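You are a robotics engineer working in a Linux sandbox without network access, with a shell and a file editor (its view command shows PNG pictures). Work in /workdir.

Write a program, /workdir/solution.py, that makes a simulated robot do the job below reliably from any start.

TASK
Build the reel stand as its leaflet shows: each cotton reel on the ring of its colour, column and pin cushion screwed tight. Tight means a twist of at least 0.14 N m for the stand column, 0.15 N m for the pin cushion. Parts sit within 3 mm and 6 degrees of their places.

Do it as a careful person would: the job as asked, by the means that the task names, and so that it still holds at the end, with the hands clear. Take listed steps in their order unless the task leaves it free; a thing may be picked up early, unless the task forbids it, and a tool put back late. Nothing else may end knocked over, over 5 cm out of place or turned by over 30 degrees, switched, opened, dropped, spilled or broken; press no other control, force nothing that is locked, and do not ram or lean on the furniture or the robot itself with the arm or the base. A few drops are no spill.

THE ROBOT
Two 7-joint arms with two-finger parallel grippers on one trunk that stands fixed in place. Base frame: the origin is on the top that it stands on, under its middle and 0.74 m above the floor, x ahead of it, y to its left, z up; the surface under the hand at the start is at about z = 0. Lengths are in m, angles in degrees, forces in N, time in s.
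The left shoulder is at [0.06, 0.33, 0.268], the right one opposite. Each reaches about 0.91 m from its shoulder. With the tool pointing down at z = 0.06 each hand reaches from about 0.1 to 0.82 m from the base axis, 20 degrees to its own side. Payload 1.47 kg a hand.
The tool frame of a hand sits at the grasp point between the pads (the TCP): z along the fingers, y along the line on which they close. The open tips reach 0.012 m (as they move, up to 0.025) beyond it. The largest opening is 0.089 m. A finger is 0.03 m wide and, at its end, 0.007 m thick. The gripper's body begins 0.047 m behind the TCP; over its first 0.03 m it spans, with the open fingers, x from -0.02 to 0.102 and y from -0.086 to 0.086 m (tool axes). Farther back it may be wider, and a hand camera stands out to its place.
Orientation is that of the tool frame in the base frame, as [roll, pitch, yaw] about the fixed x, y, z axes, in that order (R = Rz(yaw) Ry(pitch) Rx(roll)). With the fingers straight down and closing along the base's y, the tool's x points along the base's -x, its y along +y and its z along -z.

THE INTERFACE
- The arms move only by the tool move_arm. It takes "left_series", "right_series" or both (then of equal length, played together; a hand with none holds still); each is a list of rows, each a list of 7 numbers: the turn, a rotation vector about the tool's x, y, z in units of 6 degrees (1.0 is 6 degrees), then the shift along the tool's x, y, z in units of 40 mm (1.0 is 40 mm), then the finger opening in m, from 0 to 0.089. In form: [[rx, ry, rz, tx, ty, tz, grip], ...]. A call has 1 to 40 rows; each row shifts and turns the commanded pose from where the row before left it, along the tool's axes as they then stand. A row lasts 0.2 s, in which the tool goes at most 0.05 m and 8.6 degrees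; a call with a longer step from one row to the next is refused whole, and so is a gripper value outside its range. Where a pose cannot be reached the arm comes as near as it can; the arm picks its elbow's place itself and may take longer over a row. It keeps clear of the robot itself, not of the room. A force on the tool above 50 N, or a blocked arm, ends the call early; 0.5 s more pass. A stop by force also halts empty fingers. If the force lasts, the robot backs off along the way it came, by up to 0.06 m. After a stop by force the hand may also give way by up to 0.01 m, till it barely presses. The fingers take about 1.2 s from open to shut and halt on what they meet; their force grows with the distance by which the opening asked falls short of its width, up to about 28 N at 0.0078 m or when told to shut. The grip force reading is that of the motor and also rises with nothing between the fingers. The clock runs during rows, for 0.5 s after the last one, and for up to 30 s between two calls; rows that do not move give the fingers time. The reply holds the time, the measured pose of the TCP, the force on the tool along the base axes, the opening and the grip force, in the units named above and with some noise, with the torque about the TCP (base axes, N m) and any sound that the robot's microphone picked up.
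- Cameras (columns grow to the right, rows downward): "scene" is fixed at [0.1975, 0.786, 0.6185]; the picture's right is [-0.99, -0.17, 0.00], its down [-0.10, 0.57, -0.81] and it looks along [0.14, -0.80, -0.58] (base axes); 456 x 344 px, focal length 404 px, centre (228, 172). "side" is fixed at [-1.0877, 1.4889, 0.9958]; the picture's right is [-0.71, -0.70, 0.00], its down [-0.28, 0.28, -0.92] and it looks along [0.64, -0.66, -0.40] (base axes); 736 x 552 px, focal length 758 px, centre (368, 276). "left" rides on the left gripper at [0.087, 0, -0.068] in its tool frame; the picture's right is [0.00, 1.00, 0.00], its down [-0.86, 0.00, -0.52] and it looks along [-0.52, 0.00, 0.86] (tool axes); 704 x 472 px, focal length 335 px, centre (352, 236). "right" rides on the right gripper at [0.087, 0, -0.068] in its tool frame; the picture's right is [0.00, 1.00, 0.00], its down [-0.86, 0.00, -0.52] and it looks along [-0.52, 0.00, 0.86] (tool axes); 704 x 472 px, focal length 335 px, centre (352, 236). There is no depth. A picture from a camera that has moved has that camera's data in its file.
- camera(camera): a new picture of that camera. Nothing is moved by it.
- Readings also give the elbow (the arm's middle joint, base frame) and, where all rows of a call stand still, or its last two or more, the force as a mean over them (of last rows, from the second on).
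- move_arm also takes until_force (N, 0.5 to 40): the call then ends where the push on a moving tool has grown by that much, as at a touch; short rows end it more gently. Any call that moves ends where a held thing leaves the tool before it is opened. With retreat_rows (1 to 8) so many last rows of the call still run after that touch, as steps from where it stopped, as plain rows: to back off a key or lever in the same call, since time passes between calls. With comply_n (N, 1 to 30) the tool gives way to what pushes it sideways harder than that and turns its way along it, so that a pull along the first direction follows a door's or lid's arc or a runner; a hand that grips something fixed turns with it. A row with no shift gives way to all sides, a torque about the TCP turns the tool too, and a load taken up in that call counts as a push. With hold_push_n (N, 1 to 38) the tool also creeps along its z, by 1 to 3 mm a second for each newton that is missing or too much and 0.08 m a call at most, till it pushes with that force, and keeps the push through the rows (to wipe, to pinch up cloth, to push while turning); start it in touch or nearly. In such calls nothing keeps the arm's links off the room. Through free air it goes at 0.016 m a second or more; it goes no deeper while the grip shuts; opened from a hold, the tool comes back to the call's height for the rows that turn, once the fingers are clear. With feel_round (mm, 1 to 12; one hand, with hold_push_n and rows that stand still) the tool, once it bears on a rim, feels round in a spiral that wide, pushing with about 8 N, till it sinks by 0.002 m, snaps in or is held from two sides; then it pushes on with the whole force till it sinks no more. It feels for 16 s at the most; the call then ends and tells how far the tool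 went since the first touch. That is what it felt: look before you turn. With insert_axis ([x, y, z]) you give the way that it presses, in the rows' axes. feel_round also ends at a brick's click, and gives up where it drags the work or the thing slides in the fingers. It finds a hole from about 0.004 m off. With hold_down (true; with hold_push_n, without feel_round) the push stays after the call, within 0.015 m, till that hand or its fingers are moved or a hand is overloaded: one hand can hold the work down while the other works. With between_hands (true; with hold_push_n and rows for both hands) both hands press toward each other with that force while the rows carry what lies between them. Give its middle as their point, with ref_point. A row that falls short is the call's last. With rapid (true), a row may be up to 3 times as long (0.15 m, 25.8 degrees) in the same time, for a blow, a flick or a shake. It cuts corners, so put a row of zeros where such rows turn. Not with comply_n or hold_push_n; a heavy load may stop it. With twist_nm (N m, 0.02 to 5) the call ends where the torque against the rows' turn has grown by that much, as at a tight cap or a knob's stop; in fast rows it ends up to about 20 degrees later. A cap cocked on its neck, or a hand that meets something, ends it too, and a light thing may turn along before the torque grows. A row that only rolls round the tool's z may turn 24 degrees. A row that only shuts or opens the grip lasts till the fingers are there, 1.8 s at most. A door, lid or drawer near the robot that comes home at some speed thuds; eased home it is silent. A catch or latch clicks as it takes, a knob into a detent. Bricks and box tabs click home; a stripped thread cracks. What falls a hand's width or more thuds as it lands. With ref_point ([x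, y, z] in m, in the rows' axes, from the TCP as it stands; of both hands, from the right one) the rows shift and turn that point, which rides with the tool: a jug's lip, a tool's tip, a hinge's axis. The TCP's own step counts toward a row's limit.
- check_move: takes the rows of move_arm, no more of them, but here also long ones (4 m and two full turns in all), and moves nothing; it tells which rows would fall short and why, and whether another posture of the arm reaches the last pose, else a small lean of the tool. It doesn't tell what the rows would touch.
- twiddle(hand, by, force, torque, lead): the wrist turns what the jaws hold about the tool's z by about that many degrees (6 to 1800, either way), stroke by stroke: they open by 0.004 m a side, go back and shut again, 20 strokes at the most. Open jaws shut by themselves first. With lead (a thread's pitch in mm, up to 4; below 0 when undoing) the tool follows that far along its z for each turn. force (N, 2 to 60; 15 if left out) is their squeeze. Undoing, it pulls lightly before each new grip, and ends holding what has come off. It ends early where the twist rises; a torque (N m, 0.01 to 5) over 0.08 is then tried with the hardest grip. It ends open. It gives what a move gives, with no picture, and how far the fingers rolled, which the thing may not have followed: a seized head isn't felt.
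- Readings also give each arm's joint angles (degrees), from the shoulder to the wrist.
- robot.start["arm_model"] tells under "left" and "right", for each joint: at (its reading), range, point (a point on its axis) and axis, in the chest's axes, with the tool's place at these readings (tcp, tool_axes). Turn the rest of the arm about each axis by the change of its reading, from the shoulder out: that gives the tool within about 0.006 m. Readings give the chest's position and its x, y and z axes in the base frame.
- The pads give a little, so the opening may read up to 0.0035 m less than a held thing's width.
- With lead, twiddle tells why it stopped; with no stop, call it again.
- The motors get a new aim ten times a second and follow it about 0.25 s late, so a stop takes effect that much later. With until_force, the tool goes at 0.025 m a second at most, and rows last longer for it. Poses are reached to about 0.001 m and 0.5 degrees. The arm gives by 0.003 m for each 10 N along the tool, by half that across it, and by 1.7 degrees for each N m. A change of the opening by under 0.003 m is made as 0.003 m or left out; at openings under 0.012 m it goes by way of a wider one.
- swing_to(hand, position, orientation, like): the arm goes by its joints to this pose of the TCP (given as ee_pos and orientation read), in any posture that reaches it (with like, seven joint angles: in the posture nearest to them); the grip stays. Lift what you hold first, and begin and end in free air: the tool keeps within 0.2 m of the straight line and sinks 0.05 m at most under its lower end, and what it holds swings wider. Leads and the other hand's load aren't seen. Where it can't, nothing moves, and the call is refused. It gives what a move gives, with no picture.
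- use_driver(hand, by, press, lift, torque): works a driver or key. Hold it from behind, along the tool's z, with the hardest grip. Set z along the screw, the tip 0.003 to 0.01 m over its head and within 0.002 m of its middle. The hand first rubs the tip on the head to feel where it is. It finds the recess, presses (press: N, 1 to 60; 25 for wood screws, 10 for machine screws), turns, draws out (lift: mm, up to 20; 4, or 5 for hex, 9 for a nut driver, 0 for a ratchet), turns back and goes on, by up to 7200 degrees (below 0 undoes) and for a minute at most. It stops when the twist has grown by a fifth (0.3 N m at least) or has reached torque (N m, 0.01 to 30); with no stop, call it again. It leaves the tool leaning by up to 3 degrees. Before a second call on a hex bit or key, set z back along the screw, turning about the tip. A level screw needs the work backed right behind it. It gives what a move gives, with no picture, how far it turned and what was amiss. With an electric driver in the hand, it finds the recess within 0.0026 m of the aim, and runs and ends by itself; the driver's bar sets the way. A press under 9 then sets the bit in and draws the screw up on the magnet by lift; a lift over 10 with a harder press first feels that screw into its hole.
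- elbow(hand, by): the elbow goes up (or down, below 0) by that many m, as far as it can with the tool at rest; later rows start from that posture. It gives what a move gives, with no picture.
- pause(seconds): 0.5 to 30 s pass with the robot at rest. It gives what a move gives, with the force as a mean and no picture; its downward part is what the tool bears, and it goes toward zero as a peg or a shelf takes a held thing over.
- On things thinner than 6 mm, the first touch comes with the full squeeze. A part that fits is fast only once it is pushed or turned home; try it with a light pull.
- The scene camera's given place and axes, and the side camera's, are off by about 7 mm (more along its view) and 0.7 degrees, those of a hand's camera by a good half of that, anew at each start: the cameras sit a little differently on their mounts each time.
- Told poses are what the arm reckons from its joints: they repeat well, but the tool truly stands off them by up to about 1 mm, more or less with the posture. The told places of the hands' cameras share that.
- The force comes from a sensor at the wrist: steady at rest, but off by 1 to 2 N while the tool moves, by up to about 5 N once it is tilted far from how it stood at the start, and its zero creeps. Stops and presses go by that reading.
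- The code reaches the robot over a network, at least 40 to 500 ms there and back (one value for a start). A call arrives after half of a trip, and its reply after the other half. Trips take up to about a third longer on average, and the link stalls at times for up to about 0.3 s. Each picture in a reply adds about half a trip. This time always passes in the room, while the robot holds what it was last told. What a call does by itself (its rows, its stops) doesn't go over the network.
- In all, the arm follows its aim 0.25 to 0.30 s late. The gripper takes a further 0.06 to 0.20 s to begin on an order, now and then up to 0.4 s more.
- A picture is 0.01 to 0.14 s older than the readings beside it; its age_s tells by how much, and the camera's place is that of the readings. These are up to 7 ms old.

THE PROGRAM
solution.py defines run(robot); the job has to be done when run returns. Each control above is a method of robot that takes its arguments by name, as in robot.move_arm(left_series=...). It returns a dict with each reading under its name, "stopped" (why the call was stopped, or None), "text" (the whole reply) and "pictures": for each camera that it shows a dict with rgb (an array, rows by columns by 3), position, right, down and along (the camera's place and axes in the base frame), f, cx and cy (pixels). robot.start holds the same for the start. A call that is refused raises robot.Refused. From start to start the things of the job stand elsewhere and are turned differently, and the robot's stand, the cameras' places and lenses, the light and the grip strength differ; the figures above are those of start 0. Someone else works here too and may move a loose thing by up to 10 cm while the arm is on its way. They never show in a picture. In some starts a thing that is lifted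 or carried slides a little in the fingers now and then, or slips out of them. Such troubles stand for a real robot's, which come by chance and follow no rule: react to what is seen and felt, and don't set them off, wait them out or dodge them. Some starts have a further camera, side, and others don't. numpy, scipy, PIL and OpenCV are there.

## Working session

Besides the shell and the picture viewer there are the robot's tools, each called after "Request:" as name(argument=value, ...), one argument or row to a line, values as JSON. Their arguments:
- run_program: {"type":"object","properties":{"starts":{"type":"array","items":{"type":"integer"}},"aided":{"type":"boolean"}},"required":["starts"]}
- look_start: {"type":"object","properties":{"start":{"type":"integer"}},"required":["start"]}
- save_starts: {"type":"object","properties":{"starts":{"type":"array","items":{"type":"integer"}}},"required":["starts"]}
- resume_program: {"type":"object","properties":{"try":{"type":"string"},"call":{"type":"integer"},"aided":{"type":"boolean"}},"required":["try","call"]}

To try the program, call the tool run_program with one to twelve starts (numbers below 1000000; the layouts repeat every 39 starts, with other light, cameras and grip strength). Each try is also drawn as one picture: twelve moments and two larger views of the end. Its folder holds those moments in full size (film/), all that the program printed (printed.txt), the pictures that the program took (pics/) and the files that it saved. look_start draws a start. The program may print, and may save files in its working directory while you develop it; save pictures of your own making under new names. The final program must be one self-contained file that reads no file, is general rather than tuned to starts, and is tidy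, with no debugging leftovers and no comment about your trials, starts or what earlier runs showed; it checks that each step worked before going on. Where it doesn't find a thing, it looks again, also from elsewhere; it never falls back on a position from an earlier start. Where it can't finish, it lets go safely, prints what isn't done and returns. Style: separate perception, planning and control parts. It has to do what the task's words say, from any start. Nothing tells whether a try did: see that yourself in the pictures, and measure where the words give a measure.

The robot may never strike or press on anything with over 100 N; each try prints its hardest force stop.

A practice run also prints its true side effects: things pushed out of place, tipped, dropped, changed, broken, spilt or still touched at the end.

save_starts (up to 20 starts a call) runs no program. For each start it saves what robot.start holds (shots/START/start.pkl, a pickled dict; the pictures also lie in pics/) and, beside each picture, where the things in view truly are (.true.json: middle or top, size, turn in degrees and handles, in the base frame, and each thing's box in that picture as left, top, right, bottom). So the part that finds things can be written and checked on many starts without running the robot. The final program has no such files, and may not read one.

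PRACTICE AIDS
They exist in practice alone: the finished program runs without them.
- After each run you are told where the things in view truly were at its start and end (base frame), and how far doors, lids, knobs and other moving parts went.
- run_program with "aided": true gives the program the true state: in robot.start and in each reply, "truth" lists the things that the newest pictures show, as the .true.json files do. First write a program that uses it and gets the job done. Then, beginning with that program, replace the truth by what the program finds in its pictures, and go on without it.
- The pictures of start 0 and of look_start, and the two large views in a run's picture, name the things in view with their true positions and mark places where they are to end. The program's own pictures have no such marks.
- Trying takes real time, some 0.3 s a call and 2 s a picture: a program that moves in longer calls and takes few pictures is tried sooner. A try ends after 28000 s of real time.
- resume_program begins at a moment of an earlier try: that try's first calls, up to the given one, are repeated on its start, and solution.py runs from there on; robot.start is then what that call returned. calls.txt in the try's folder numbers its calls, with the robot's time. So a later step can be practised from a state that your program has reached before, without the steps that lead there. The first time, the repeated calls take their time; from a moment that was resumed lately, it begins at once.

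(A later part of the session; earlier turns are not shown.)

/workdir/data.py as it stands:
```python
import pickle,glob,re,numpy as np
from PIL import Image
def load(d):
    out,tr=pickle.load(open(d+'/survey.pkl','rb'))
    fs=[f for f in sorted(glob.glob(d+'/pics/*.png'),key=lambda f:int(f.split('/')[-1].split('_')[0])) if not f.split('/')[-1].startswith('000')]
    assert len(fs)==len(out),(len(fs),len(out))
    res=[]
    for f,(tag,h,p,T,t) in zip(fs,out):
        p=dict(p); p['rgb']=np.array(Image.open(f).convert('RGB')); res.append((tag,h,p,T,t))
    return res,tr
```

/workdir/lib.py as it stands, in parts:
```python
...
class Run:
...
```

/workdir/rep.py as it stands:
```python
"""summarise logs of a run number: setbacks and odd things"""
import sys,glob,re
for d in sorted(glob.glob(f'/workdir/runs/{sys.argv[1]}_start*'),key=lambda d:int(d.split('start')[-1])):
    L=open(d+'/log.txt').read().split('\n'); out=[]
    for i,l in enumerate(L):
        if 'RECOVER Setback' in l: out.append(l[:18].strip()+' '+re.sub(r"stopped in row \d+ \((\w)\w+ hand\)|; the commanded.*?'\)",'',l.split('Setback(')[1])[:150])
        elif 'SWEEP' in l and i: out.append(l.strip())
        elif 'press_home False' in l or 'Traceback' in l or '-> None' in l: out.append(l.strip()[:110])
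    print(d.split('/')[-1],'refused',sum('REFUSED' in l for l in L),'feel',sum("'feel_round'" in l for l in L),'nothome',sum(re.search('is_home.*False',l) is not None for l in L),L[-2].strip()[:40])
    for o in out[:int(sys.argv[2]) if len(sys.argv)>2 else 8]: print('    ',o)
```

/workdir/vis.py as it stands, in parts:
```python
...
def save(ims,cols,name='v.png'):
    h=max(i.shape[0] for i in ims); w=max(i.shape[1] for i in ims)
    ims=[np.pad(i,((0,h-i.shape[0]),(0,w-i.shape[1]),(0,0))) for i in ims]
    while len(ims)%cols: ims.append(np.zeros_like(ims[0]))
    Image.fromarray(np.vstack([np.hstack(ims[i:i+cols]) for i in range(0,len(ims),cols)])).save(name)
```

```bash
cd /workdir; python3 rep.py 021 6 | cut -c1-170; grep -h "DROP " runs/021*/log.txt | cut -c1-90 | awk '{printf "%s; ", $0} END {print ""}' | sed 's/ *[0-9]* c[0-9]* p[0-9]* DROP//g'; tail -12 runs/021_start424/log.txt | cut -c1-150
```

```text
021_start417 refused 20 feel 0 nothome 1 1976 c756 p148 END cpu 272
     168 c83 p22 RECO 'there is no free way for the arm') ['mount', 'take', 'approach', 'travel']
     314 c152 p34 press_home False z over seat (0.5,0.3,14.0)
     545 c209 p45 REC 'dropped on purpose') ['mount', 'fit', 'insert', 'bring_over_seat', 'approach', 'travel', '_swing']
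     899 c384 p81 REC 'dropped on purpose') ['mount', 'fit', 'insert', 'bring_over_seat', 'approach', 'travel', '_swing']
     1272 c555 p114 RE 'dropped on purpose') ['mount', 'fit', 'insert', 'bring_over_seat', 'approach', 'travel', '_swing']
     1461 c652 p132 RE 'there is no free way for the arm') ['mount', 'set_down', 'approach', 'travel']
021_start419 refused 0 feel 1 nothome 1 1487 c675 p144 END cpu 97
     518 c237 p54 REC 'dropped on purpose') ['mount', 'fit', 'insert', 'bring_over_seat', 'approach', 'travel', '_swing']
     860 c437 p96 REC 'dropped on purpose') ['mount', 'set_down', 'approach', 'travel', '_swing']
     1165 c592 p127 RE 'dropped on purpose') ['mount', 'fit', 'insert', 'bring_over_seat', 'approach', 'travel', '_swing']
     1256 c646 p138 press_home False z over seat (-0.2,-1.1,10.4)
     1263 c651 p139 press_home False z over seat (0.4,0.8,13.3)
021_start422 refused 1 feel 1 nothome 2 1745 c793 p169 END cpu 127
     100 c65 p20 SWEEP
     325 c176 p46 press_home False z over seat (-0.5,-0.2,13.4)
     332 c181 p47 press_home False z over seat (-0.2,-0.1,13.8)
     692 c322 p76 REC 'dropped on purpose') ['mount', 'fit', 'insert', 'bring_over_seat', 'approach', 'travel', '_swing']
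     978 c485 p110 RE 'dropped on purpose') ['mount', 'fit', 'insert', 'bring_over_seat', 'approach', 'travel', '_swing']
     1333 c663 p144 RE 'dropped on purpose') ['mount', 'fit', 'insert', 'bring_over_seat', 'approach', 'travel', '_swing']
021_start423 refused 0 feel 0 nothome 3 1402 c654 p143 END cpu 78
     402 c178 p44 REC 'dropped on purpose') ['mount', 'fit', 'insert', 'bring_over_seat', 'approach', 'travel', '_swing']
     910 c471 p108 RE 'dropped on purpose') ['mount', 'fit', 'insert', 'bring_over_seat', 'approach', 'travel', '_swing']
     1099 c579 p129 RE 'dropped on purpose') ['mount', 'fit', 'insert', 'bring_over_seat', 'approach', 'travel', '_swing']
     1181 c629 p138 press_home False z over seat (-0.2,0.1,10.4)
021_start424 refused 5 feel 0 nothome 5 1938 c978 p213 END cpu 149
     603 c299 p69 REC 'dropped on purpose') ['mount', 'fit', 'insert', 'bring_over_seat', 'approach', 'travel', '_swing']
     614 c309 p71 SWEEP
     680 c354 p85 REC 'it was not found') ['mount', 'locate']
     683 c355 p85 SWEEP
     822 c433 p105 RE 'the foot is not to be seen') ['mount', 'fit', 'insert', 'bring_over_seat', 'read_foot']
     1028 c560 p128 RE 'dropped on purpose') ['mount', 'fit', 'insert', 'bring_over_seat', 'approach', 'travel', '_swing']
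021_start425 refused 2 feel 0 nothome 4 1394 c745 p185 END cpu 126
     412 c176 p41 REC 'dropped on purpose') ['mount', 'fit', 'insert', 'bring_over_seat', 'approach', 'travel', '_swing']
     585 c286 p67 SWEEP
     850 c430 p101 RE 'dropped on purpose') ['mount', 'fit', 'insert', 'bring_over_seat', 'approach', 'travel', '_swing']
     1073 c551 p125 SWEEP
     1130 c589 p137 RE 'it was not found') ['mount', 'locate']
     1130 c589 p137 SWEEP
021_start428 refused 2 feel 0 nothome 2 1225 c661 p161 END cpu 106
     396 c163 p38 REC 'dropped on purpose') ['mount', 'fit', 'insert', 'bring_over_seat', 'approach', 'travel', '_swing']
     630 c311 p71 REC 'dropped on purpose') ['mount', 'fit', 'insert', 'bring_over_seat', 'approach', 'travel', '_swing']
     898 c464 p101 SWEEP
     956 c503 p113 RE 'it was not found') ['mount', 'locate']
     956 c503 p113 SWEEP
     1020 c543 p125 RE 'it was not found') ['mount', 'locate']
 pin for the yellow ring (371.2,-113.6,237.6); yellow reel (362.8,-282.9,192.6); thimble (384.9,-219.4,178.9); pin for the yellow ring (213.2,-29.0,234.2); green reel (265.7,-275.7,92.0); dish (249.5,-48.0,244.8); pin for the purple ring (331.6,57.6,230.9); purple reel (180.5,18.5,175.4); dish (297.1,27.8,234.0); pin for the red ring (292.3,15.3,227.5); blue reel (367.4,-53.8,187.3); dish (278.2,167.3,170.8); pin for the purple ring (377.1,284.2,169.8); yellow reel (255.2,-32.9,205.6); cushion (299.7,-61.4,197.7); pin for the yellow ring (385.5,129.1,166.2); yellow reel (465.0,-378.4,301.1); pin for the yellow ring (403.1,90.6,203.7); red reel (326.9,39.6,213.4); 
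 1932 c976 p213 is_home red reel True
 1932 c976 p213 onmate yellow reel [210, 211, 212] off (-0.5,-0.3,-0.8) m 0.61 err(-0.5,-0.2,-0.8) tilt 1/0
 1932 c976 p213 is_home yellow reel True
 1932 c976 p213 onmate green reel [210, 211, 212] off (0.1,-0.3,-0.4) m 0.62 err(-0.3,-0.4,-0.4) tilt 0/0
 1932 c976 p213 is_home green reel True
 1932 c976 p213 onmate blue reel [210, 211, 212] off (0.5,0.1,-0.4) m 0.63 err(-0.0,-0.2,-0.4) tilt 0/0
 1932 c976 p213 is_home blue reel True
 1932 c976 p213 onmate purple reel [210, 211, 212] off (0.6,-0.0,-0.3) m 0.66 err(-0.4,-0.5,-0.3) tilt 1/180
 1932 c976 p213 is_home purple reel True
 1932 c976 p213 onmate thimble [210, 211, 212] off (-0.4,-0.1,0.7) m 0.40 err(0.4,0.2,0.7) tilt 0/0
 1932 c976 p213 is_home thimble True
 1938 c978 p213 END cpu 149
```

```bash
cd /workdir; python3 - <<'E'
from PIL import Image
import glob
ims=[]
for s in (424,425,428):
    im=Image.open(f'runs/021_start{s}/film.png').convert('RGB'); ims.append(im.crop((55,600,585,1000)))
W=Image.new('RGB',(530*3,400))
for i,im in enumerate(ims): W.paste(im,(530*i,0))
W.save('v.png')
E
```

```text
(no output)
```

View /workdir/v.png

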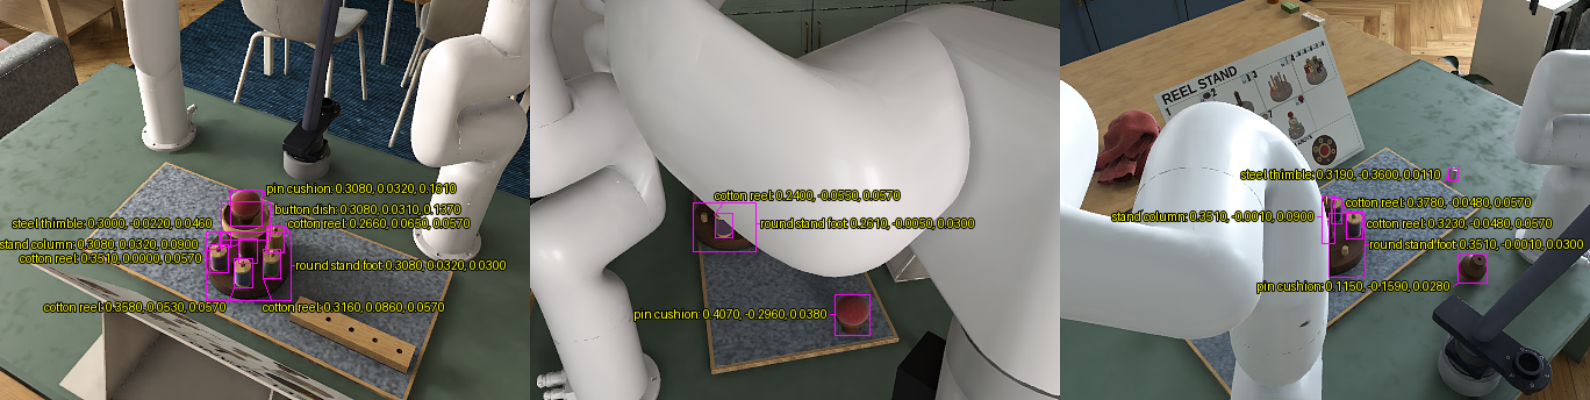

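```bash
cd /workdir; sed -n '18,48p' runs/021_start417/log.txt | cut -c1-330; echo; grep -n "PLAN cushion" -A22 runs/021_start417/log.txt | head -36 | cut -c1-300
```

```text
  113 c66 p20 find purple reel 0..11 (286.3,-418.6,30.8) m 0.69 tilt 0
  113 c66 p20 find thimble 0..11 (459.8,-256.8,20.6) m 0.42 tilt 0
  139 c72 p22 find column [20, 21] (256.5,143.0,24.0) m 0.63 err(-0.5,-0.0,0.0) tilt 92/92
  139 c72 p22 PLAN column (256.5,143.0,24.0) t92 az95 -> (0, 'left', 'cost 6.4 lean 38 open 0.043') dt 4
  163 c77 p22 REFUSED left {'hand': '', 'position': [0.255, 0.158, 0.097], 'orientation': '', 'like': [-91.547, 96.488, 98.973, 167.413, 108.278, -45.216, 166.599]} the robot refused an order (it found no way there; nothing moved)
  164 c79 p22 REFUSED left {'hand': '', 'position': [0.255, 0.158, 0.097], 'orientation': '', 'like': [-91.547, 96.488, 98.973, 167.413, 108.278, -45.216, 166.599]} the robot refused an order (it found no way there; nothing moved)
  166 c81 p22 REFUSED left {'hand': '', 'position': [0.255, 0.158, 0.097], 'orientation': '', 'like': [-91.547, 96.488, 98.973, 167.413, 108.278, -45.216, 166.599]} the robot refused an order (it found no way there; nothing moved)
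  168 c83 p22 REFUSED left {'hand': '', 'position': [0.255, 0.158, 0.097], 'orientation': '', 'like': [-91.547, 96.488, 98.973, 167.413, 108.278, -45.216, 166.599]} the robot refused an order (it found no way there; nothing moved)
  168 c83 p22 RECOVER Setback('there is no free way for the arm') ['mount', 'take', 'approach', 'travel']
  189 c92 p24 find column [22, 23] (256.7,143.3,23.5) m 0.71 err(-0.3,0.3,-0.5) tilt 92/92
  189 c92 p24 PLAN column (256.7,143.3,23.5) t92 az95 -> (90, 'right', 'cost 2.2 lean 91 open 0.043') dt 5
  205 c97 p25 confirmed column err(-0.6,0.3,-0.7) tilt 92/92 m 0.65
  213 c100 p25 shut right (255.6,155.1,39.0) op 0.0296
  216 c101 p25 DROPPLAN {('reel', 1), ('thimble', 0), ('pin', 1)}
  222 c105 p26 inhand column 25 shift (0.3,-0.0,1.0) ang 3.7 m 0.57 err(0.3,0.0,-0.8) tilt 86/86 | before err(0.4,0.2,0.2) tilt 90/86
  230 c107 p26   reply right ['until_force'] (348.9,-322.0,40.1) op 0.0296 F [-0.6 -0.1  0.3] stopped in row 12 (right hand): TOUCH
  242 c116 p28 find column [26, 27] (339.9,-331.0,24.7) m 0.70 err(-0.1,0.0,-0.3) tilt 91/91
  242 c116 p28 PLAN column (339.9,-331.0,24.7) t91 az45 -> (0, 'right', 'cost 2.3 lean 45 open 0.043') dt 0
  250 c120 p29 confirmed column err(-0.2,-0.0,-0.3) tilt 91/91 m 0.67
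  258 c123 p29 shut right (349.0,-321.3,38.1) op 0.0289
  267 c128 p30 inhand column 29 shift (0.1,-0.2,-0.0) ang 0.2 m 0.49 err(0.4,-0.3,0.1) tilt 0/0 | before err(0.2,-0.2,0.2) tilt 0/0
  274 c130 p30   reply right ['until_force'] (339.4,-344.5,76.6) op 0.0289 F [-0.2 -0.1  0. ] stopped in row 11 (right hand): TOUCH
  288 c140 p32 find column [30, 31] (339.2,-330.6,63.5) m 0.69 err(0.2,0.4,-0.5) tilt 0/0
  288 c140 p32 PLAN column (339.2,-330.6,63.5) t0 az0 -> (None, 'right', 'cost 0.3 lean 0 open 0.043') dt 0
  292 c143 p33 confirmed column err(0.2,0.3,-0.5) tilt 0/0 m 0.66
  302 c146 p33 shut right (339.4,-330.4,97.5) op 0.0293
  308 c150 p34 inhand column 33 shift (0.2,0.1,0.0) ang 0.2 m 0.47 err(-0.4,-0.5,-0.0) tilt 0/0 | before err(-0.6,-0.3,0.0) tilt 0/0
  308 c150 p34 foot [33] (335.7,-166.5,29.0) yaw -3.9 sup 1.00 n 172 err(-0.3,-0.5,-1.0) tilt 0/0 
  314 c152 p34   reply right ['until_force'] (335.7,-166.3,137.5) op 0.0293 F [-0.5 -0.2 -0.5] stopped in row 11 (right hand): TOUCH
  314 c152 p34 press_home False z over seat (0.5,0.3,14.0)
  316 c154 p35 foot [34] (335.6,-166.1,29.0) yaw -3.9 sup 1.00 n 163 err(-0.4,-0.1,-1.0) tilt 0/0 

263: 1442 c641 p131 PLAN cushion (331.7,-447.1,31.1) t66 az165 -> (0, 'right', 'cost 5.8 lean 33 open 0.064') dt 3
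264- 1450 c644 p132 confirmed cushion err(-0.3,-0.1,-0.9) tilt 66/67 m 0.64
265- 1459 c647 p132 shut right (317.4,-444.0,42.8) op 0.0503
266- 1461 c649 p132 REFUSED right {'hand': '', 'position': [0.342, -0.446, 0.103], 'orientation': '', 'like': [-20.3, -20.7, -2.5, 160.7, -0.8, 39.1, -22.3]} the robot refused an order (it found no way there; nothing moved)
267- 1461 c650 p132 REFUSED right {'hand': '', 'position': [0.41, -0.321, 0.091], 'orientation': '', 'like': [2.2, -9.4, -0.7, 152.8, -0.1, 35.7, 1.8]} the robot refused an order (it found no way there; nothing moved)
268- 1461 c651 p132 REFUSED right {'hand': '', 'position': [0.404, -0.322, 0.1], 'orientation': '', 'like': [1.2, -10.8, 0.0, 151.9, 0.7, 39.9, 10.6]} the robot refused an order (it found no way there; nothing moved)
269- 1461 c652 p132 REFUSED right {'hand': '', 'position': [0.337, -0.439, 0.102], 'orientation': '', 'like': [-15.4, -22.0, -7.2, 161.4, -2.7, 40.4, -80.1]} the robot refused an order (it found no way there; nothing moved)
270- 1461 c652 p132 RECOVER Setback('there is no free way for the arm') ['mount', 'set_down', 'approach', 'travel']
271- 1470 c655 p132 REFUSED right {'hand': '', 'position': [0.542, -0.405, 0.346], 'orientation': '', 'like': [10.892, -27.655, -18.763, 144.168, 61.708, 13.779, -73.435]} the robot refused an order (it found no way there; nothing moved)
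272- 1470 c656 p132 REFUSED right {'hand': '', 'position': [0.541, -0.361, 0.372], 'orientation': '', 'like': [12.701, -30.386, -16.969, 143.475, 63.866, 17.595, -71.482]} the robot refused an order (it found no way there; nothing moved)
273- 1470 c657 p132 REFUSED right {'hand': '', 'position': [0.544, -0.424, 0.373], 'orientation': '', 'like': [9.279, -28.629, -20.354, 141.671, 60.184, 16.598, -76.59]} the robot refused an order (it found no way there; nothing moved)
274- 1510 c659 p132 REFUSED right {'hand': '', 'position': [0.554, -0.447, 0.416], 'orientation': '', 'like': [12.711, -29.177, -21.987, 138.559, 61.465, 9.239, -78.021]} the robot refused an order (it found no way there; nothing moved)
275- 1510 c660 p132 REFUSED right {'hand': '', 'position': [0.544, -0.583, 0.354], 'orientation': '', 'like': [-27.263, -14.38, 3.272, 132.975, 76.737, 9.21, -139.723]} the robot refused an order (it found no way there; nothing moved)
276- 1527 c662 p132 REFUSED right {'hand': '', 'position': [0.534, -0.545, 0.279], 'orientation': '', 'like': [-29.263, -12.73, 6.522, 138.625, 77.137, 13.91, -135.273]} the robot refused an order (it found no way there; nothing moved)
277- 1527 c663 p132 REFUSED right {'hand': '', 'position': [0.568, -0.512, 0.314], 'orientation': '', 'like': [-26.233, -12.534, 7.37, 134.516, 77.222, 15.345, -131.05]} the robot refused an order (it found no way there; nothing moved)
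278- 1527 c664 p132 REFUSED right {'hand': '', 'position': [0.541, -0.526, 0.314], 'orientation': '', 'like': [-30.397, -16.718, 8.492, 138.269, 78.356, 16.875, -133.979]} the robot refused an order (it found no way there; nothing moved)
279- 1527 c665 p132 REFUSED right {'hand': '', 'position': [0.562, -0.301, 0.47], 'orientation': '', 'like': [38.258, -34.83, -31.882, 134.146, 86.278, 16.057, -60.703]} the robot refused an order (it found no way there; nothing moved)
280- 1527 c666 p132 REFUSED right {'hand': '', 'position': [0.527, -0.289, 0.504], 'orientation': '', 'like': [39.365, -43.424, -33.185, 137.011, 81.416, 21.787, -37.278]} the robot refused an order (it found no way there; nothing moved)
281- 1527 c667 p132 REFUSED right {'hand': '', 'position': [0.564, -0.302, 0.467], 'orientation': '', 'like': [39.365, -34.83, -33.185, 134.146, 81.416, 16.057, -37.278]} the robot refused an order (it found no way there; nothing moved)
282- 1527 c668 p132 REFUSED right {'hand': '', 'position': [0.588, -0.462, 0.27], 'orientation': '', 'like': [39.048, -11.85, -54.207, 133.526, 74.762, 18.371, 5.991]} the robot refused an order (it found no way there; nothing moved)
283- 1612 c670 p132   reply right ['until_force'] (319.9,-444.1,48.1) op 0.0503 F [-0.1 -0.5 -1.1] stopped in row 20 (right hand): TOUCH
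284- 1638 c680 p134 find cushion [132, 133] (332.4,-448.4,30.9) m 0.68 err(-0.6,-0.4,-1.1) tilt 65/67
285: 1638 c680 p134 PLAN cushion (332.4,-448.4,30.9) t65 az171 -> (70, 'right', 'cost 2.0 lean 68 open 0.064') dt 4
286- 1648 c683 p135 confirmed cushion err(-0.6,-0.3,-1.2) tilt 65/67 m 0.58
287- 1656 c686 p135 shut right (323.9,-446.6,43.9) op 0.0495
288- 1664 c690 p136 inhand cushion 135 shift (0.1,-0.1,-0.0) ang 0.2 m 0.50 err(-1.0,-0.5,-1.3) tilt 70/72 | before err(-0.9,-0.5,-1.4) tilt 70/72
289- 1671 c692 p136   reply right ['until_force'] (332.1,-445.9,43.6) op 0.0495 F [-0.6 -0.4 -0.4] stopped in row 10 (right hand): TOUCH
290- 1683 c701 p138 find cushion [136, 137] (331.9,-432.9,31.6) m 0.60 err(-1.1,1.1,-0.4) tilt 68/67
291: 1683 c701 p138 PLAN cushion (331.9,-432.9,31.6) t68 az-91 -> (0, 'right', 'cost 2.4 lean 34 open 0.064') dt 2
292- 1691 c705 p139 confirmed cushion err(-0.8,1.4,0.2) tilt 68/67 m 0.62
293- 1700 c708 p139 shut right (331.8,-447.2,44.5) op 0.0495
294- 1706 c712 p140 inhand cushion 139 shift (-0.5,-0.1,-0.1) ang 0.2 m 0.48 err(0.2,0.2,-1.4) tilt 0/1 | before err(0.4,0.5,-1.7) tilt 0/1
295- 1714 c714 p140   reply right ['until_force'] (334.5,-430.7,54.0) op 0.0495 F [-0.4 -0.1 -0.2] stopped in row 12 (right hand): TOUCH
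296- 1727 c723 p142 find cushion [140, 141] (332.6,-437.5,36.5) m 0.67 err(-0.4,-0.5,-1.5) tilt 1/0
297: 1727 c723 p142 PLAN cushion (332.6,-437.5,36.5) t0 az0 -> (None, 'right', 'cost 1.4 lean 0 open 0.064') dt 1
298- 1731 c726 p143 confirmed cushion err(-0.4,-0.3,-1.5) tilt 0/0 m 0.63
```

```bash
cd /workdir; export OMP_NUM_THREADS=1 OPENBLAS_NUM_THREADS=1; sed -n '640,675p' runs/021_start417/calls.txt | cut -c1-260; cat src/d_kin.py; python3 - <<'E'
from lib import *
R=Run('021_start417')
for n in (21,129,130,131): print(n,np.round(np.degrees(R.recs[n]['joints']),1),np.round(R.recs[n]['tool'][:3,3],3),np.round(R.recs[n]['tool'][:3,2],2))
E
```

```text
640 1450.2 s camera
641 1452.7 s move_arm
642 1457.1 s move_arm
643 1459.3 s move_arm
644 1461.2 s move_arm
645 1467.4 s pause
646 1470.3 s move_arm
647 1510.4 s swing_to
648 1527.1 s swing_to
649 1607.6 s move_arm
650 1612.4 s move_arm
651 1613.9 s move_arm
652 1617.8 s move_arm
653 1619.5 s move_arm
654 1630.2 s swing_to
655 1632.7 s swing_to
656 1634.1 s pause
657 1634.5 s camera
658 1637.0 s swing_to
659 1638.4 s pause
660 1638.8 s camera
661 1646.1 s swing_to
662 1647.5 s pause
663 1647.9 s camera
664 1650.3 s move_arm
665 1654.3 s move_arm
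666 1656.5 s move_arm
667 1658.4 s move_arm
668 1662.3 s swing_to
669 1663.7 s pause
670 1664.1 s camera
671 1668.1 s move_arm
672 1671.1 s move_arm
673 1672.6 s move_arm
674 1674.5 s move_arm
675 1676.0 s move_arm
# =============================================================================
# Planning: kinematics
# =============================================================================

class Kinematics:
    """One arm's joints, worked out for many postures at once."""

    def __init__(self, model, chest):
        self.zero = np.radians(model["at"])
        self.limits = np.radians(model["range"])
        self.points = carry(chest, model["point"])
        self.axes = unit(model["axis"]) @ chest[:3, :3].T
        tool_axes = Rotation.from_matrix(np.transpose(model["tool_axes"])).as_matrix()
        self.tool = chest @ pose(model["tcp"], tool_axes)
        self.shoulder = self.points[1]
        self.cross = np.array([np.cross(np.eye(3), axis) for axis in self.axes])
        self.link_of, self.link_spheres = self._skin()

    def _skin(self):
        p, a = self.points, self.axes
        wrist_end = p[6] - 0.09 * self.tool[:3, 2]
        forearm = p[4] + ((p[3] - p[4]) @ a[4]) * a[4]
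        pieces = [(0, spheres([p[1] - 0.035 * a[1], p[1] + 0.035 * a[1]], 0.058)),
                  (1, spheres(np.linspace(p[1], p[2], 5)[1:], 0.065)),
                  (2, spheres([p[3] - 0.045 * a[3], p[3] + 0.045 * a[3]], 0.06)),
                  (3, spheres(np.linspace(forearm, p[4], 6)[:-1], 0.055)),
                  (4, spheres([p[4] - 0.04 * a[5], p[4] + 0.04 * a[5]], 0.052)),
                  (5, spheres([wrist_end, (wrist_end + p[6]) / 2], 0.048))]
        return (np.concatenate([[link] * len(s) for link, s in pieces]),
                np.vstack([s for _, s in pieces]))

    def links(self, joints):
        """Each link's displacement from the model's posture: (postures, 7, 4, 4)."""
        change = (np.atleast_2d(joints) - self.zero)[..., None, None]
        spin = np.eye(3) + np.sin(change) * self.cross + (1 - np.cos(change)) * (self.cross @ self.cross)
        moves = np.zeros(spin.shape[:2] + (4, 4))
        moves[..., :3, :3], moves[..., 3, 3] = spin, 1
        moves[..., :3, 3] = self.points - np.einsum("njab,jb->nja", spin, self.points)
        for j in range(1, 7):
            moves[:, j] = moves[:, j - 1] @ moves[:, j]
        return moves

    def tools(self, joints):
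        return self.links(joints)[:, 6] @ self.tool

    def body(self, joints):
        """Spheres that cover the arm: (postures, spheres, 4)."""
        moves = self.links(joints)[:, self.link_of]
        centres = np.einsum("nsab,sb->nsa", moves[..., :3, :3], self.link_spheres[:, :3]) + moves[..., :3, 3]
        radii = np.broadcast_to(self.link_spheres[:, 3:], centres.shape[:2] + (1,))
        return np.concatenate([centres, radii], -1)

    def _jacobian(self, joints):
        moves = self.links(joints)
        tools = moves[:, 6] @ self.tool
        axes = np.einsum("njab,jb->nja", moves[..., :3, :3], self.axes)
        points = np.einsum("njab,jb->nja", moves[..., :3, :3], self.points) + moves[..., :3, 3]
        linear = np.cross(axes, tools[:, None, :3, 3] - points)
        return tools, np.concatenate([linear, 0.3 * axes], -1).transpose(0, 2, 1)

    def solve(self, targets, seeds, rounds=40, margin=np.radians(6)):
        """Postures near the seeds that reach the targets, and which of them do."""
        joints = np.array(seeds, float)
        low, high = self.limits[:, 0] + margin, self.limits[:, 1] - margin
        for _ in range(rounds + 1):
            joints = np.clip(joints, low, high)
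            tools, jacobian = self._jacobian(joints)
            spin = Rotation.from_matrix(targets[..., :3, :3] @ tools[:, :3, :3].transpose(0, 2, 1))
            error = np.hstack([targets[..., :3, 3] - tools[:, :3, 3], 0.3 * spin.as_rotvec()])
            miss = np.linalg.norm(error, axis=1)
            if miss.max() < 2e-4:
                break
            pull = np.einsum("nij,ni->nj", jacobian, error)
            pinned = ((joints <= low) & (pull < 0)) | ((joints >= high) & (pull > 0))
            jacobian = jacobian * ~pinned[:, None]
            damped = jacobian @ jacobian.transpose(0, 2, 1) + 4e-4 * np.eye(6)
            step = np.einsum("nij,ni->nj", jacobian, np.linalg.solve(damped, error[..., None])[..., 0])
            joints += step / np.maximum(1, np.abs(step).max(1, keepdims=True) / 0.35)
        return np.clip(joints, low, high), miss < 1e-3

    def seeds(self, target):
        """Elbow-up first guesses for a tool pose."""
        wrist = target[:3, 3] - 0.25 * target[:3, 2] - self.shoulder
        swivel = np.arctan2(wrist[1], wrist[0]) * np.sign(self.axes[0, 2])
        return np.array([[swivel - 0.8 * lean, bend, lean, 2.1, 0, 1.2, roll]
                         for lean, bend in ((0, 0.0), (0.9, 0.2), (-0.9, 0.2)) for roll in (-2.1, 0.0, 2.1)])

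    def awkwardness(self, joints):
        """Low for postures with the elbow up, far from joint limits and singularities."""
        joints = np.atleast_2d(joints)
        room = np.minimum(joints - self.limits[:, 0], self.limits[:, 1] - joints)
        _, jacobian = self._jacobian(joints)
        weakest = np.linalg.svd(jacobian, compute_uv=False)[:, -1]
        return ((np.clip(0.45 - room, 0, None) / 0.3) ** 2).sum(1) + 0.15 * (joints[:, 2] ** 2 + joints[:, 4] ** 2) \
            + (np.clip(0.12 - weakest, 0, None) / 0.05) ** 2
21 [ 66.6  18.7   0.7 116.3  -0.4  44.    7.6] [0.262 0.151 0.096] [ 0.01  0.02 -1.  ]
129 [-20.3 -20.7  -2.5 160.7  -0.8  39.1 -22.3] [ 0.342 -0.447  0.103] [ 0.02  0.   -1.  ]
130 [-15.4 -22.   -7.2 161.4  -2.7  40.4 -80.1] [ 0.337 -0.439  0.102] [ 0.01  0.01 -1.  ]
131 [  28.4  -46.   -44.8  172.   106.6  -22.6 -106.4] [ 0.317 -0.445  0.102] [ 0.57 -0.   -0.82]
```

```bash
cd /workdir; export OMP_NUM_THREADS=1 OPENBLAS_NUM_THREADS=1; grep -H "REFUSED" runs/01[6-9]*/log.txt runs/02*/log.txt | grep -v 021_start417 | sed "s/runs.//; s/.log.txt: *[0-9]*//; s/{'hand': '', 'position'://; s/'orientation': '', 'like'://; s/the robot refused an order//" | python3 -c "
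import sys,re
for l in sys.stdin: print(re.sub(r'(-?\d+)\.\d+(?=[,\]])',lambda m: m.group(0) if abs(float(m.group(0)))<1 else m.group(1),l.strip())[:135].replace('(it found no way there; nothing moved)','NW'))" | head -50; python3 - <<'E'
from lib import *
Q=[]
for d in sorted(glob.glob('runs/01[6-9]_*')+glob.glob('runs/02*')):
    R=Run(d[5:])
    for r in R.recs:
        q=np.degrees(r['joints'])
        if q[5]<15: print(d[5:],r['n'],np.round(q))
        Q.append(q)
Q=np.array(Q); print(len(Q),np.percentile(Q[:,5],[0.1,1,5,50,95,99]))
E
```

```text
016_start15 c84 p23 REFUSED left  [0.253, 0.089, 0.15],  [6, -52, 37, 172, -105, -20, -51]}  NW
016_start15 c86 p23 REFUSED left  [0.253, 0.089, 0.15],  [6, -52, 37, 172, -105, -20, -51]}  NW
016_start15 c87 p23 REFUSED left  [0.303, 0.089, 0.19],  [-2, -45, 31, 163, -109, -22, -58]}  NW
016_start15 c89 p23 REFUSED left  [0.303, 0.089, 0.19],  [-2, -45, 31, 163, -109, -22, -58]}  NW
016_start6 c420 p90 REFUSED right  [0.287, 0.143, 0.098],  [43, 19, 34, 126, -80, 51, -51]}  NW
016_start6 c422 p90 REFUSED right  [0.287, 0.143, 0.098],  [43, 19, 34, 126, -80, 51, -51]}  NW
016_start6 c424 p90 REFUSED right  [0.287, 0.143, 0.098],  [43, 19, 34, 126, -80, 51, -51]}  NW
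017_start23 c329 p75 REFUSED left  [0.48, -0.146, 0.088],  [34, 35, 27, 104, -84, 50, 118]}  NW
017_start5 c416 p88 REFUSED right  [0.382, -0.238, 0.098],  [-11, -4, 2, 152, 56, 57, 38]}  NW
017_start8 c282 p61 REFUSED left  [0.158, -0.18, 0.212],  [81, 4, -3, 117, 2, 49, 166]}  NW
017_start8 c284 p61 REFUSED left  [0.158, -0.18, 0.212],  [81, 4, -3, 117, 2, 49, 166]}  NW
017_start8 c286 p61 REFUSED left  [0.158, -0.18, 0.212],  [81, 4, -3, 117, 2, 49, 166]}  NW
017_start8 c288 p61 REFUSED left  [0.158, -0.18, 0.212],  [81, 4, -3, 117, 2, 49, 166]}  NW
018_start17 c380 p83 REFUSED right  [0.318, -0.308, 0.109],  [-68, -8, 37, 155, 48, 75, -155]}  NW
018_start19 c50 p15 REFUSED left  [0.205, -0.19, 0.128],  [75, 16, -0.89, 114, -1, 43, 15]}  NW
018_start31 c556 p128 REFUSED left  [0.479, 0.125, 0.29],  [55, -29, -29, 149, 73, 13, 84]}  NW
018_start31 c557 p128 REFUSED left  [0.46, 0.088, 0.329],  [56, -32, -27, 147, 74, 18, 87]}  NW
018_start31 c559 p128 REFUSED left  [0.516, 0.181, 0.35],  [52, -33, -30, 146, 71, 7, 80]}  NW
018_start31 c560 p128 REFUSED left  [0.501, 0.146, 0.382],  [52, -35, -27, 144, 74, 13, 81]}  NW
018_start31 c563 p128 REFUSED left  [0.57, 0.354, 0.329],  [37, -19, -24, 141, 75, -16, 64]}  NW
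018_start31 c564 p128 REFUSED left  [0.587, 0.313, 0.363],  [38, -19, -23, 137, 75, -12, 66]}  NW
018_start31 c566 p128 REFUSED left  [0.584, 0.394, 0.385],  [37, -19, -27, 136, 74, -20, 60]}  NW
018_start31 c567 p128 REFUSED left  [0.603, 0.362, 0.411],  [37, -18, -25, 131, 75, -15, 61]}  NW
018_start31 c568 p128 REFUSED left  [0.586, 0.4, 0.376],  [36, -18, -27, 135, 75, -19, 58]}  NW
018_start31 c569 p128 REFUSED left  [0.604, 0.361, 0.411],  [37, -18, -25, 131, 75, -15, 61]}  NW
018_start31 c570 p128 REFUSED left  [0.59, 0.387, 0.405],  [36, -21, -27, 134, 75, -14, 58]}  NW
018_start31 c572 p128 REFUSED left  [0.592, 0.402, 0.417],  [36, -18, -25, 131, 76, -23, 58]}  NW
019_start19 c558 p126 REFUSED right  [0.316, -0.39, 0.099],  [-43, -11, -0.752, 159, 46, 63, 32]}  (it found no way there; nothing move
019_start37 c482 p106 REFUSED left  [0.303, -0.172, 0.095],  [37, 40, 7, 95, 54, 76, -135]}  NW
021_start422 c503 p113 REFUSED right  [0.329, -0.378, 0.106],  [59, -5, -42, 148, -39, 72, 153]}  (it found no way there; nothing moved
021_start424 c501 p118 REFUSED right  [0.292, -0.123, 0.101],  [64, -6, -1, 150, -40, 59, -38]}  NW
021_start424 c541 p126 REFUSED right  [0.115, -0.17, 0.194],  [29, -81, 29, 167, 29, 92, -84]}  NW
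021_start424 c543 p126 REFUSED right  [0.115, -0.17, 0.194],  [29, -81, 29, 167, 29, 92, -84]}  NW
021_start424 c545 p126 REFUSED right  [0.115, -0.17, 0.194],  [29, -81, 29, 167, 29, 92, -84]}  NW
021_start424 c547 p126 REFUSED right  [0.115, -0.17, 0.194],  [29, -81, 29, 167, 29, 92, -84]}  NW
021_start425 c76 p22 REFUSED right  [0.24, 0.32, 0.21],  [19, 37, 58, 107, -16, 17, -27]}  NW
021_start425 c478 p110 REFUSED left  [0.28, -0.165, 0.1],  [53, 20, 2, 118, 54, 44, 63]}  NW
021_start428 c357 p80 REFUSED right  [0.251, -0.141, 0.107],  [120, -0.44, -42, 148, -41, 75, 154]}  (it found no way there; nothing mo
021_start428 c359 p80 REFUSED right  [0.251, -0.141, 0.107],  [120, -0.44, -42, 148, -41, 75, 154]}  (it found no way there; nothing mo
016_start7 29 [124.  36. -62. 128.  -7.  -0.  55.]
018_start17 34 [ 20.  46.  49. 113. -18.   4. -36.]
018_start24 28 [ -8.  39.  67. 140.  18. -14. -65.]
018_start31 50 [ 70.  54.  -0.  79. -10.   4.  33.]
018_start31 127 [ 56. -33. -60. 158. 140. -45. 164.]
021_start417 131 [  28.  -46.  -45.  172.  107.  -23. -106.]
021_start425 22 [ 28.  48.  46. 109. -24.   4. -27.]
5686 [ 4.1   35.5   37.825 52.85  84.5   96.6  ]
```

```bash
cd /workdir; grep -n "DROP pin" -A32 runs/021_start424/log.txt | cut -c1-175 | grep -v "find_\(foot\|board\|block\|leaflet\)"; echo; sed -n 8,26p runs/021_start422/log.txt | cut -c1-130|grep -v "find_\(foot\|board\|block\|leaflet\)"; cat src/c2_find.py | sed -n 1,110p
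```

```text
118:  600 c297 p69 DROP pin for the purple ring (377.1,284.2,169.8)
119-  603 c299 p69 shut left (377.1,284.2,169.6) op 0.0000
120-  603 c299 p69 RECOVER Setback('dropped on purpose') ['mount', 'fit', 'insert', 'bring_over_seat', 'approach', 'travel', '_swing']
121-  614 c309 p71 find pin for the purple ring [69, 70] (387.3,287.0,44.2) m 0.09 err(-25.7,14.0,31.2) tilt 1/90
122-  614 c309 p71 SWEEP
127-  670 c348 p83 find pin for the purple ring 71..82 (437.0,271.6,36.4) m 0.07 tilt 3
128-  670 c348 p83 onmate pin for the purple ring 71..82 off (291.2,39.9,-5.2) m 0.28 err(-61.3,19.8,34.8) tilt 6/90
129-  680 c354 p85 find pin for the purple ring [83, 84] (351.7,292.8,47.8) m 0.00 err(-61.3,19.8,34.8) tilt 6/90
130-  680 c354 p85 onmate pin for the purple ring [83, 84] off (212.6,25.1,-3.7) m 0.22 err(-57.6,-60.0,36.3) tilt 0/90
131-  680 c354 p85 RECOVER Setback('it was not found') ['mount', 'locate']
132-  683 c355 p85 SWEEP
137-  737 c394 p97 find pin for the purple ring 85..96 (413.2,272.7,12.8) m 0.79 tilt 91
138-  737 c394 p97 onmate pin for the purple ring 85..96 off (249.2,31.4,-3.9) m 0.26 err(-58.7,-23.0,36.1) tilt 6/90
139-  747 c401 p99 find pin for the purple ring [97, 98] (412.9,273.1,13.3) m 0.73 err(-0.1,0.1,0.3) tilt 91/90
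140-  747 c401 p99 onmate pin for the purple ring [97, 98] off (215.3,26.0,-5.3) m 0.21 err(-58.1,-57.2,34.7) tilt 6/90
141-  747 c401 p99 PLAN pin for the purple ring (412.9,273.1,13.3) t91 az-5 -> (90, 'left', 'cost 9.4 lean 90 open 0.022') dt 9
142-  766 c405 p100 confirmed pin for the purple ring err(-0.2,-0.0,0.1) tilt 90/90 m 0.70
143-  774 c408 p100 shut left (431.5,271.7,35.3) op 0.0076
144-  785 c412 p101 inhand pin for the purple ring 100 shift (-0.1,-0.1,-0.0) ang 0.1 m 0.55 err(-0.2,0.2,-0.1) tilt 90/90 | before err(-0.2,0.1,-0.1) tilt 90/90
145-  791 c414 p101   reply left ['until_force'] (305.0,375.3,35.4) op 0.0076 F [ 0.1  0.5 -0.2] stopped in row 10 (left hand): TOUCH
146-  801 c423 p103 find pin for the purple ring [101, 102] (304.9,356.9,12.8) m 0.82 err(-0.1,-0.1,-0.2) tilt 90/90
147-  801 c423 p103 onmate pin for the purple ring [101, 102] off (253.7,29.3,-4.2) m 0.23 err(51.9,-102.7,35.8) tilt 6/90
148-  801 c423 p103 PLAN pin for the purple ring (304.9,356.9,12.8) t90 az91 -> (None, 'left', 'cost 4.8 lean 60 open 0.022') dt 2
149-  808 c426 p104 confirmed pin for the purple ring err(-0.0,-0.2,-0.0) tilt 90/90 m 0.75
150-  816 c429 p104 shut left (304.9,385.2,29.2) op 0.0076

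  100 c65 p20 find dish 0..11 (247.5,208.3,18.9) m 0.91 tilt 0
  100 c65 p20 find column 0..11 (74.9,129.4,16.4) m 0.64 tilt 90
  100 c65 p20 find cushion 0..11 (162.5,-249.5,36.1) m 0.71 tilt 0
  100 c65 p20 find red reel 0..11 (405.8,-247.5,30.8) m 0.74 tilt 0
  100 c65 p20 find yellow reel 0..11 (419.0,-7.2,31.4) m 0.70 tilt 1
  100 c65 p20 find green reel 0..11 (459.7,-340.6,14.1) m 0.67 tilt 90
  100 c65 p20 find blue reel 0..11 (158.7,18.5,31.3) m 0.61 tilt 0
  100 c65 p20 find purple reel 0..11 (661.8,-417.1,23.3) m 0.24 tilt 60
  100 c65 p20 find thimble 0..11 (294.3,-302.7,20.1) m 0.47 tilt 1
  100 c65 p20 RECOLOUR purple reel
  100 c65 p20 SWEEP
  175 c103 p32 find blue reel 20..31 (237.8,-349.8,14.3) m 0.56 tilt 90
# =============================================================================
# Perception: finding the board, the block, the leaflet and the foot
# =============================================================================

TABLE_AREA = np.array([[-0.06, -0.70], [0.72, 0.66]])


def area_round(point, reach):
    return point[:2] + [[-reach], [reach]]


class Evidence:
    """Views, less the pixels that show the robot or things that are known already."""

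    def __init__(self, views, known=()):
        self.views, hulls = list(views), [thing.hull() for thing in known]
        self.masks = {view: view.clear_of(view.finger_hulls() + view.robot_hulls + hulls) for view in self.views}

    def shown(self, view, points, pixels):
        return view.lookup(self.masks[view], pixels)

    def read(self, view, points, materials):
        """At the points: whether the view shows them, and the chance of the materials there."""
        pixels = view.project(points)
        shown = self.shown(view, points, pixels)
        return shown, shown * view.chance(pixels, materials)

    def read_edges(self, view, points, tangents):
        """At the points: whether the view shows them, and how clearly an edge runs along the tangents."""
        pixels = view.project(points)
        shown = self.shown(view, points, pixels)
        x, y = np.moveaxis(unit(view.project(points + MM * tangents) - pixels), -1, 0)
        slant = view.lookup(view.slant, pixels)
        return shown, shown * (slant[..., 0] * (y * y - x * x) - slant[..., 1] * 2 * x * y)

    def showing(self, point, radius):
        """The views that may show something within the radius of the point."""
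        around = point + radius * np.vstack([np.zeros(3), np.eye(3), -np.eye(3)])
        return [view for view in self.views if self.shown(view, around, view.project(around)).any()]

    def peaks(self, material, height, size, area, count, scene=None):
        """Places in the area where the views agree on a patch of the material."""
        cell = 4 * MM
        xs, ys = (np.arange(low, high, cell) for low, high in area.T)
        points = grid(xs, ys, [height])
        shown, chances = np.sum([self.read(view, points, MATERIALS.index(material)) for view in self.views], 0)
        inner, outer = (ndimage.gaussian_filter((chances / (shown + 1)).reshape(len(xs), len(ys)), width * size / cell)
                        for width in (0.7, 2.5))
        patches = inner - 0.9 * outer
        tops = ((patches == ndimage.maximum_filter(patches, 7)) * patches).ravel() * (scene.likelihood(points) if scene else 1)
        order = np.argsort(-tops)[:count]
        return points[order[tops[order] > 0.015]]


class LayeredEvidence(Evidence):
    """Views in which known things hide only what lies behind them; slower, but right amid other things."""

    def __init__(self, views, known=()):
        self.views, self.known = list(views), list(known)

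    def shown(self, view, points, pixels):
        return view.sees(points.reshape(-1, 3), self.known).reshape(points.shape[:-1])


def climb(score, starts, spread, rounds=6, tries=40):
    """Improve each start by ever smaller random steps; the best figures of all, and their score."""
    random = np.random.default_rng(0)
    starts = np.array(starts, float)
    for k in range(rounds):
        steps = random.normal(size=(len(starts), tries, starts.shape[1])) * spread * 0.62 ** k
        steps[:, 0] = 0
        candidates = starts[:, None] + steps
        scores = score(candidates.reshape(-1, starts.shape[1])).reshape(len(starts), tries)
        starts, best = candidates[np.arange(len(starts)), scores.argmax(1)], scores.max(1)
        keep = np.argsort(-best)[:max(2, len(starts) // 2)]
        starts, best = starts[keep], best[keep]
    return starts[0], float(best[0])


def find_pattern(evidence, pattern, starts, spread):
    """The level pose in which a pattern best explains the views; starts are x, y, z and turn."""
    points, materials, weights = (np.concatenate(column) for column in zip(*(
        (spots, np.full(len(spots), MATERIALS.index(name)), np.full(len(spots), weight / len(spots)))
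        for spots, name, weight in pattern)))

    def score(figures):
        turns = Rotation.from_euler("z", figures[:, 3:], degrees=True).as_matrix()
        world = figures[:, None, :3] + points @ turns.transpose(0, 2, 1)
        shown, chances = np.sum([evidence.read(view, world, materials) for view in evidence.views], 0)
        return chances @ weights / (shown @ np.maximum(weights, 0) + 0.25)

    starts = np.array(starts, float)
    if not len(starts):
        return pose(), 0.0
    best, quality = climb(score, starts[np.argsort(-score(starts))[:6]], spread, rounds=7)
    return pose(best[:3], turn(UP, best[3])), quality


def border(corners, count):
    """As many points on each side of a polygon, so that its short sides count as much as its long ones."""
    return np.vstack([np.linspace(start, end, count + 2)[1:-1] for start, end in zip(corners, np.roll(corners, -1, 0))])


def find_board(evidence):
    half = BOARD_SIZE[:2] / 2
    pattern = [(border(rectangle(*(half - inset), BOARD_SIZE[2]), 10), name, weight) for inset, name, weight in
               ((0.011, "felt", 0.4), (0.022, "felt", 0.3), (0.05, "felt", 0.3), (0, "felt", -0.3), (-0.012, "felt", -0.2))]
    spots = evidence.peaks("felt", BOARD_SIZE[2], 0.12, TABLE_AREA, 1)
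    starts = [(x + dx, y + dy, 0, yaw) for x, y, _ in spots
              for dx, dy, yaw in grid([-0.03, 0, 0.03], np.linspace(-0.15, 0.15, 21), range(-30, 31, 6))]
```

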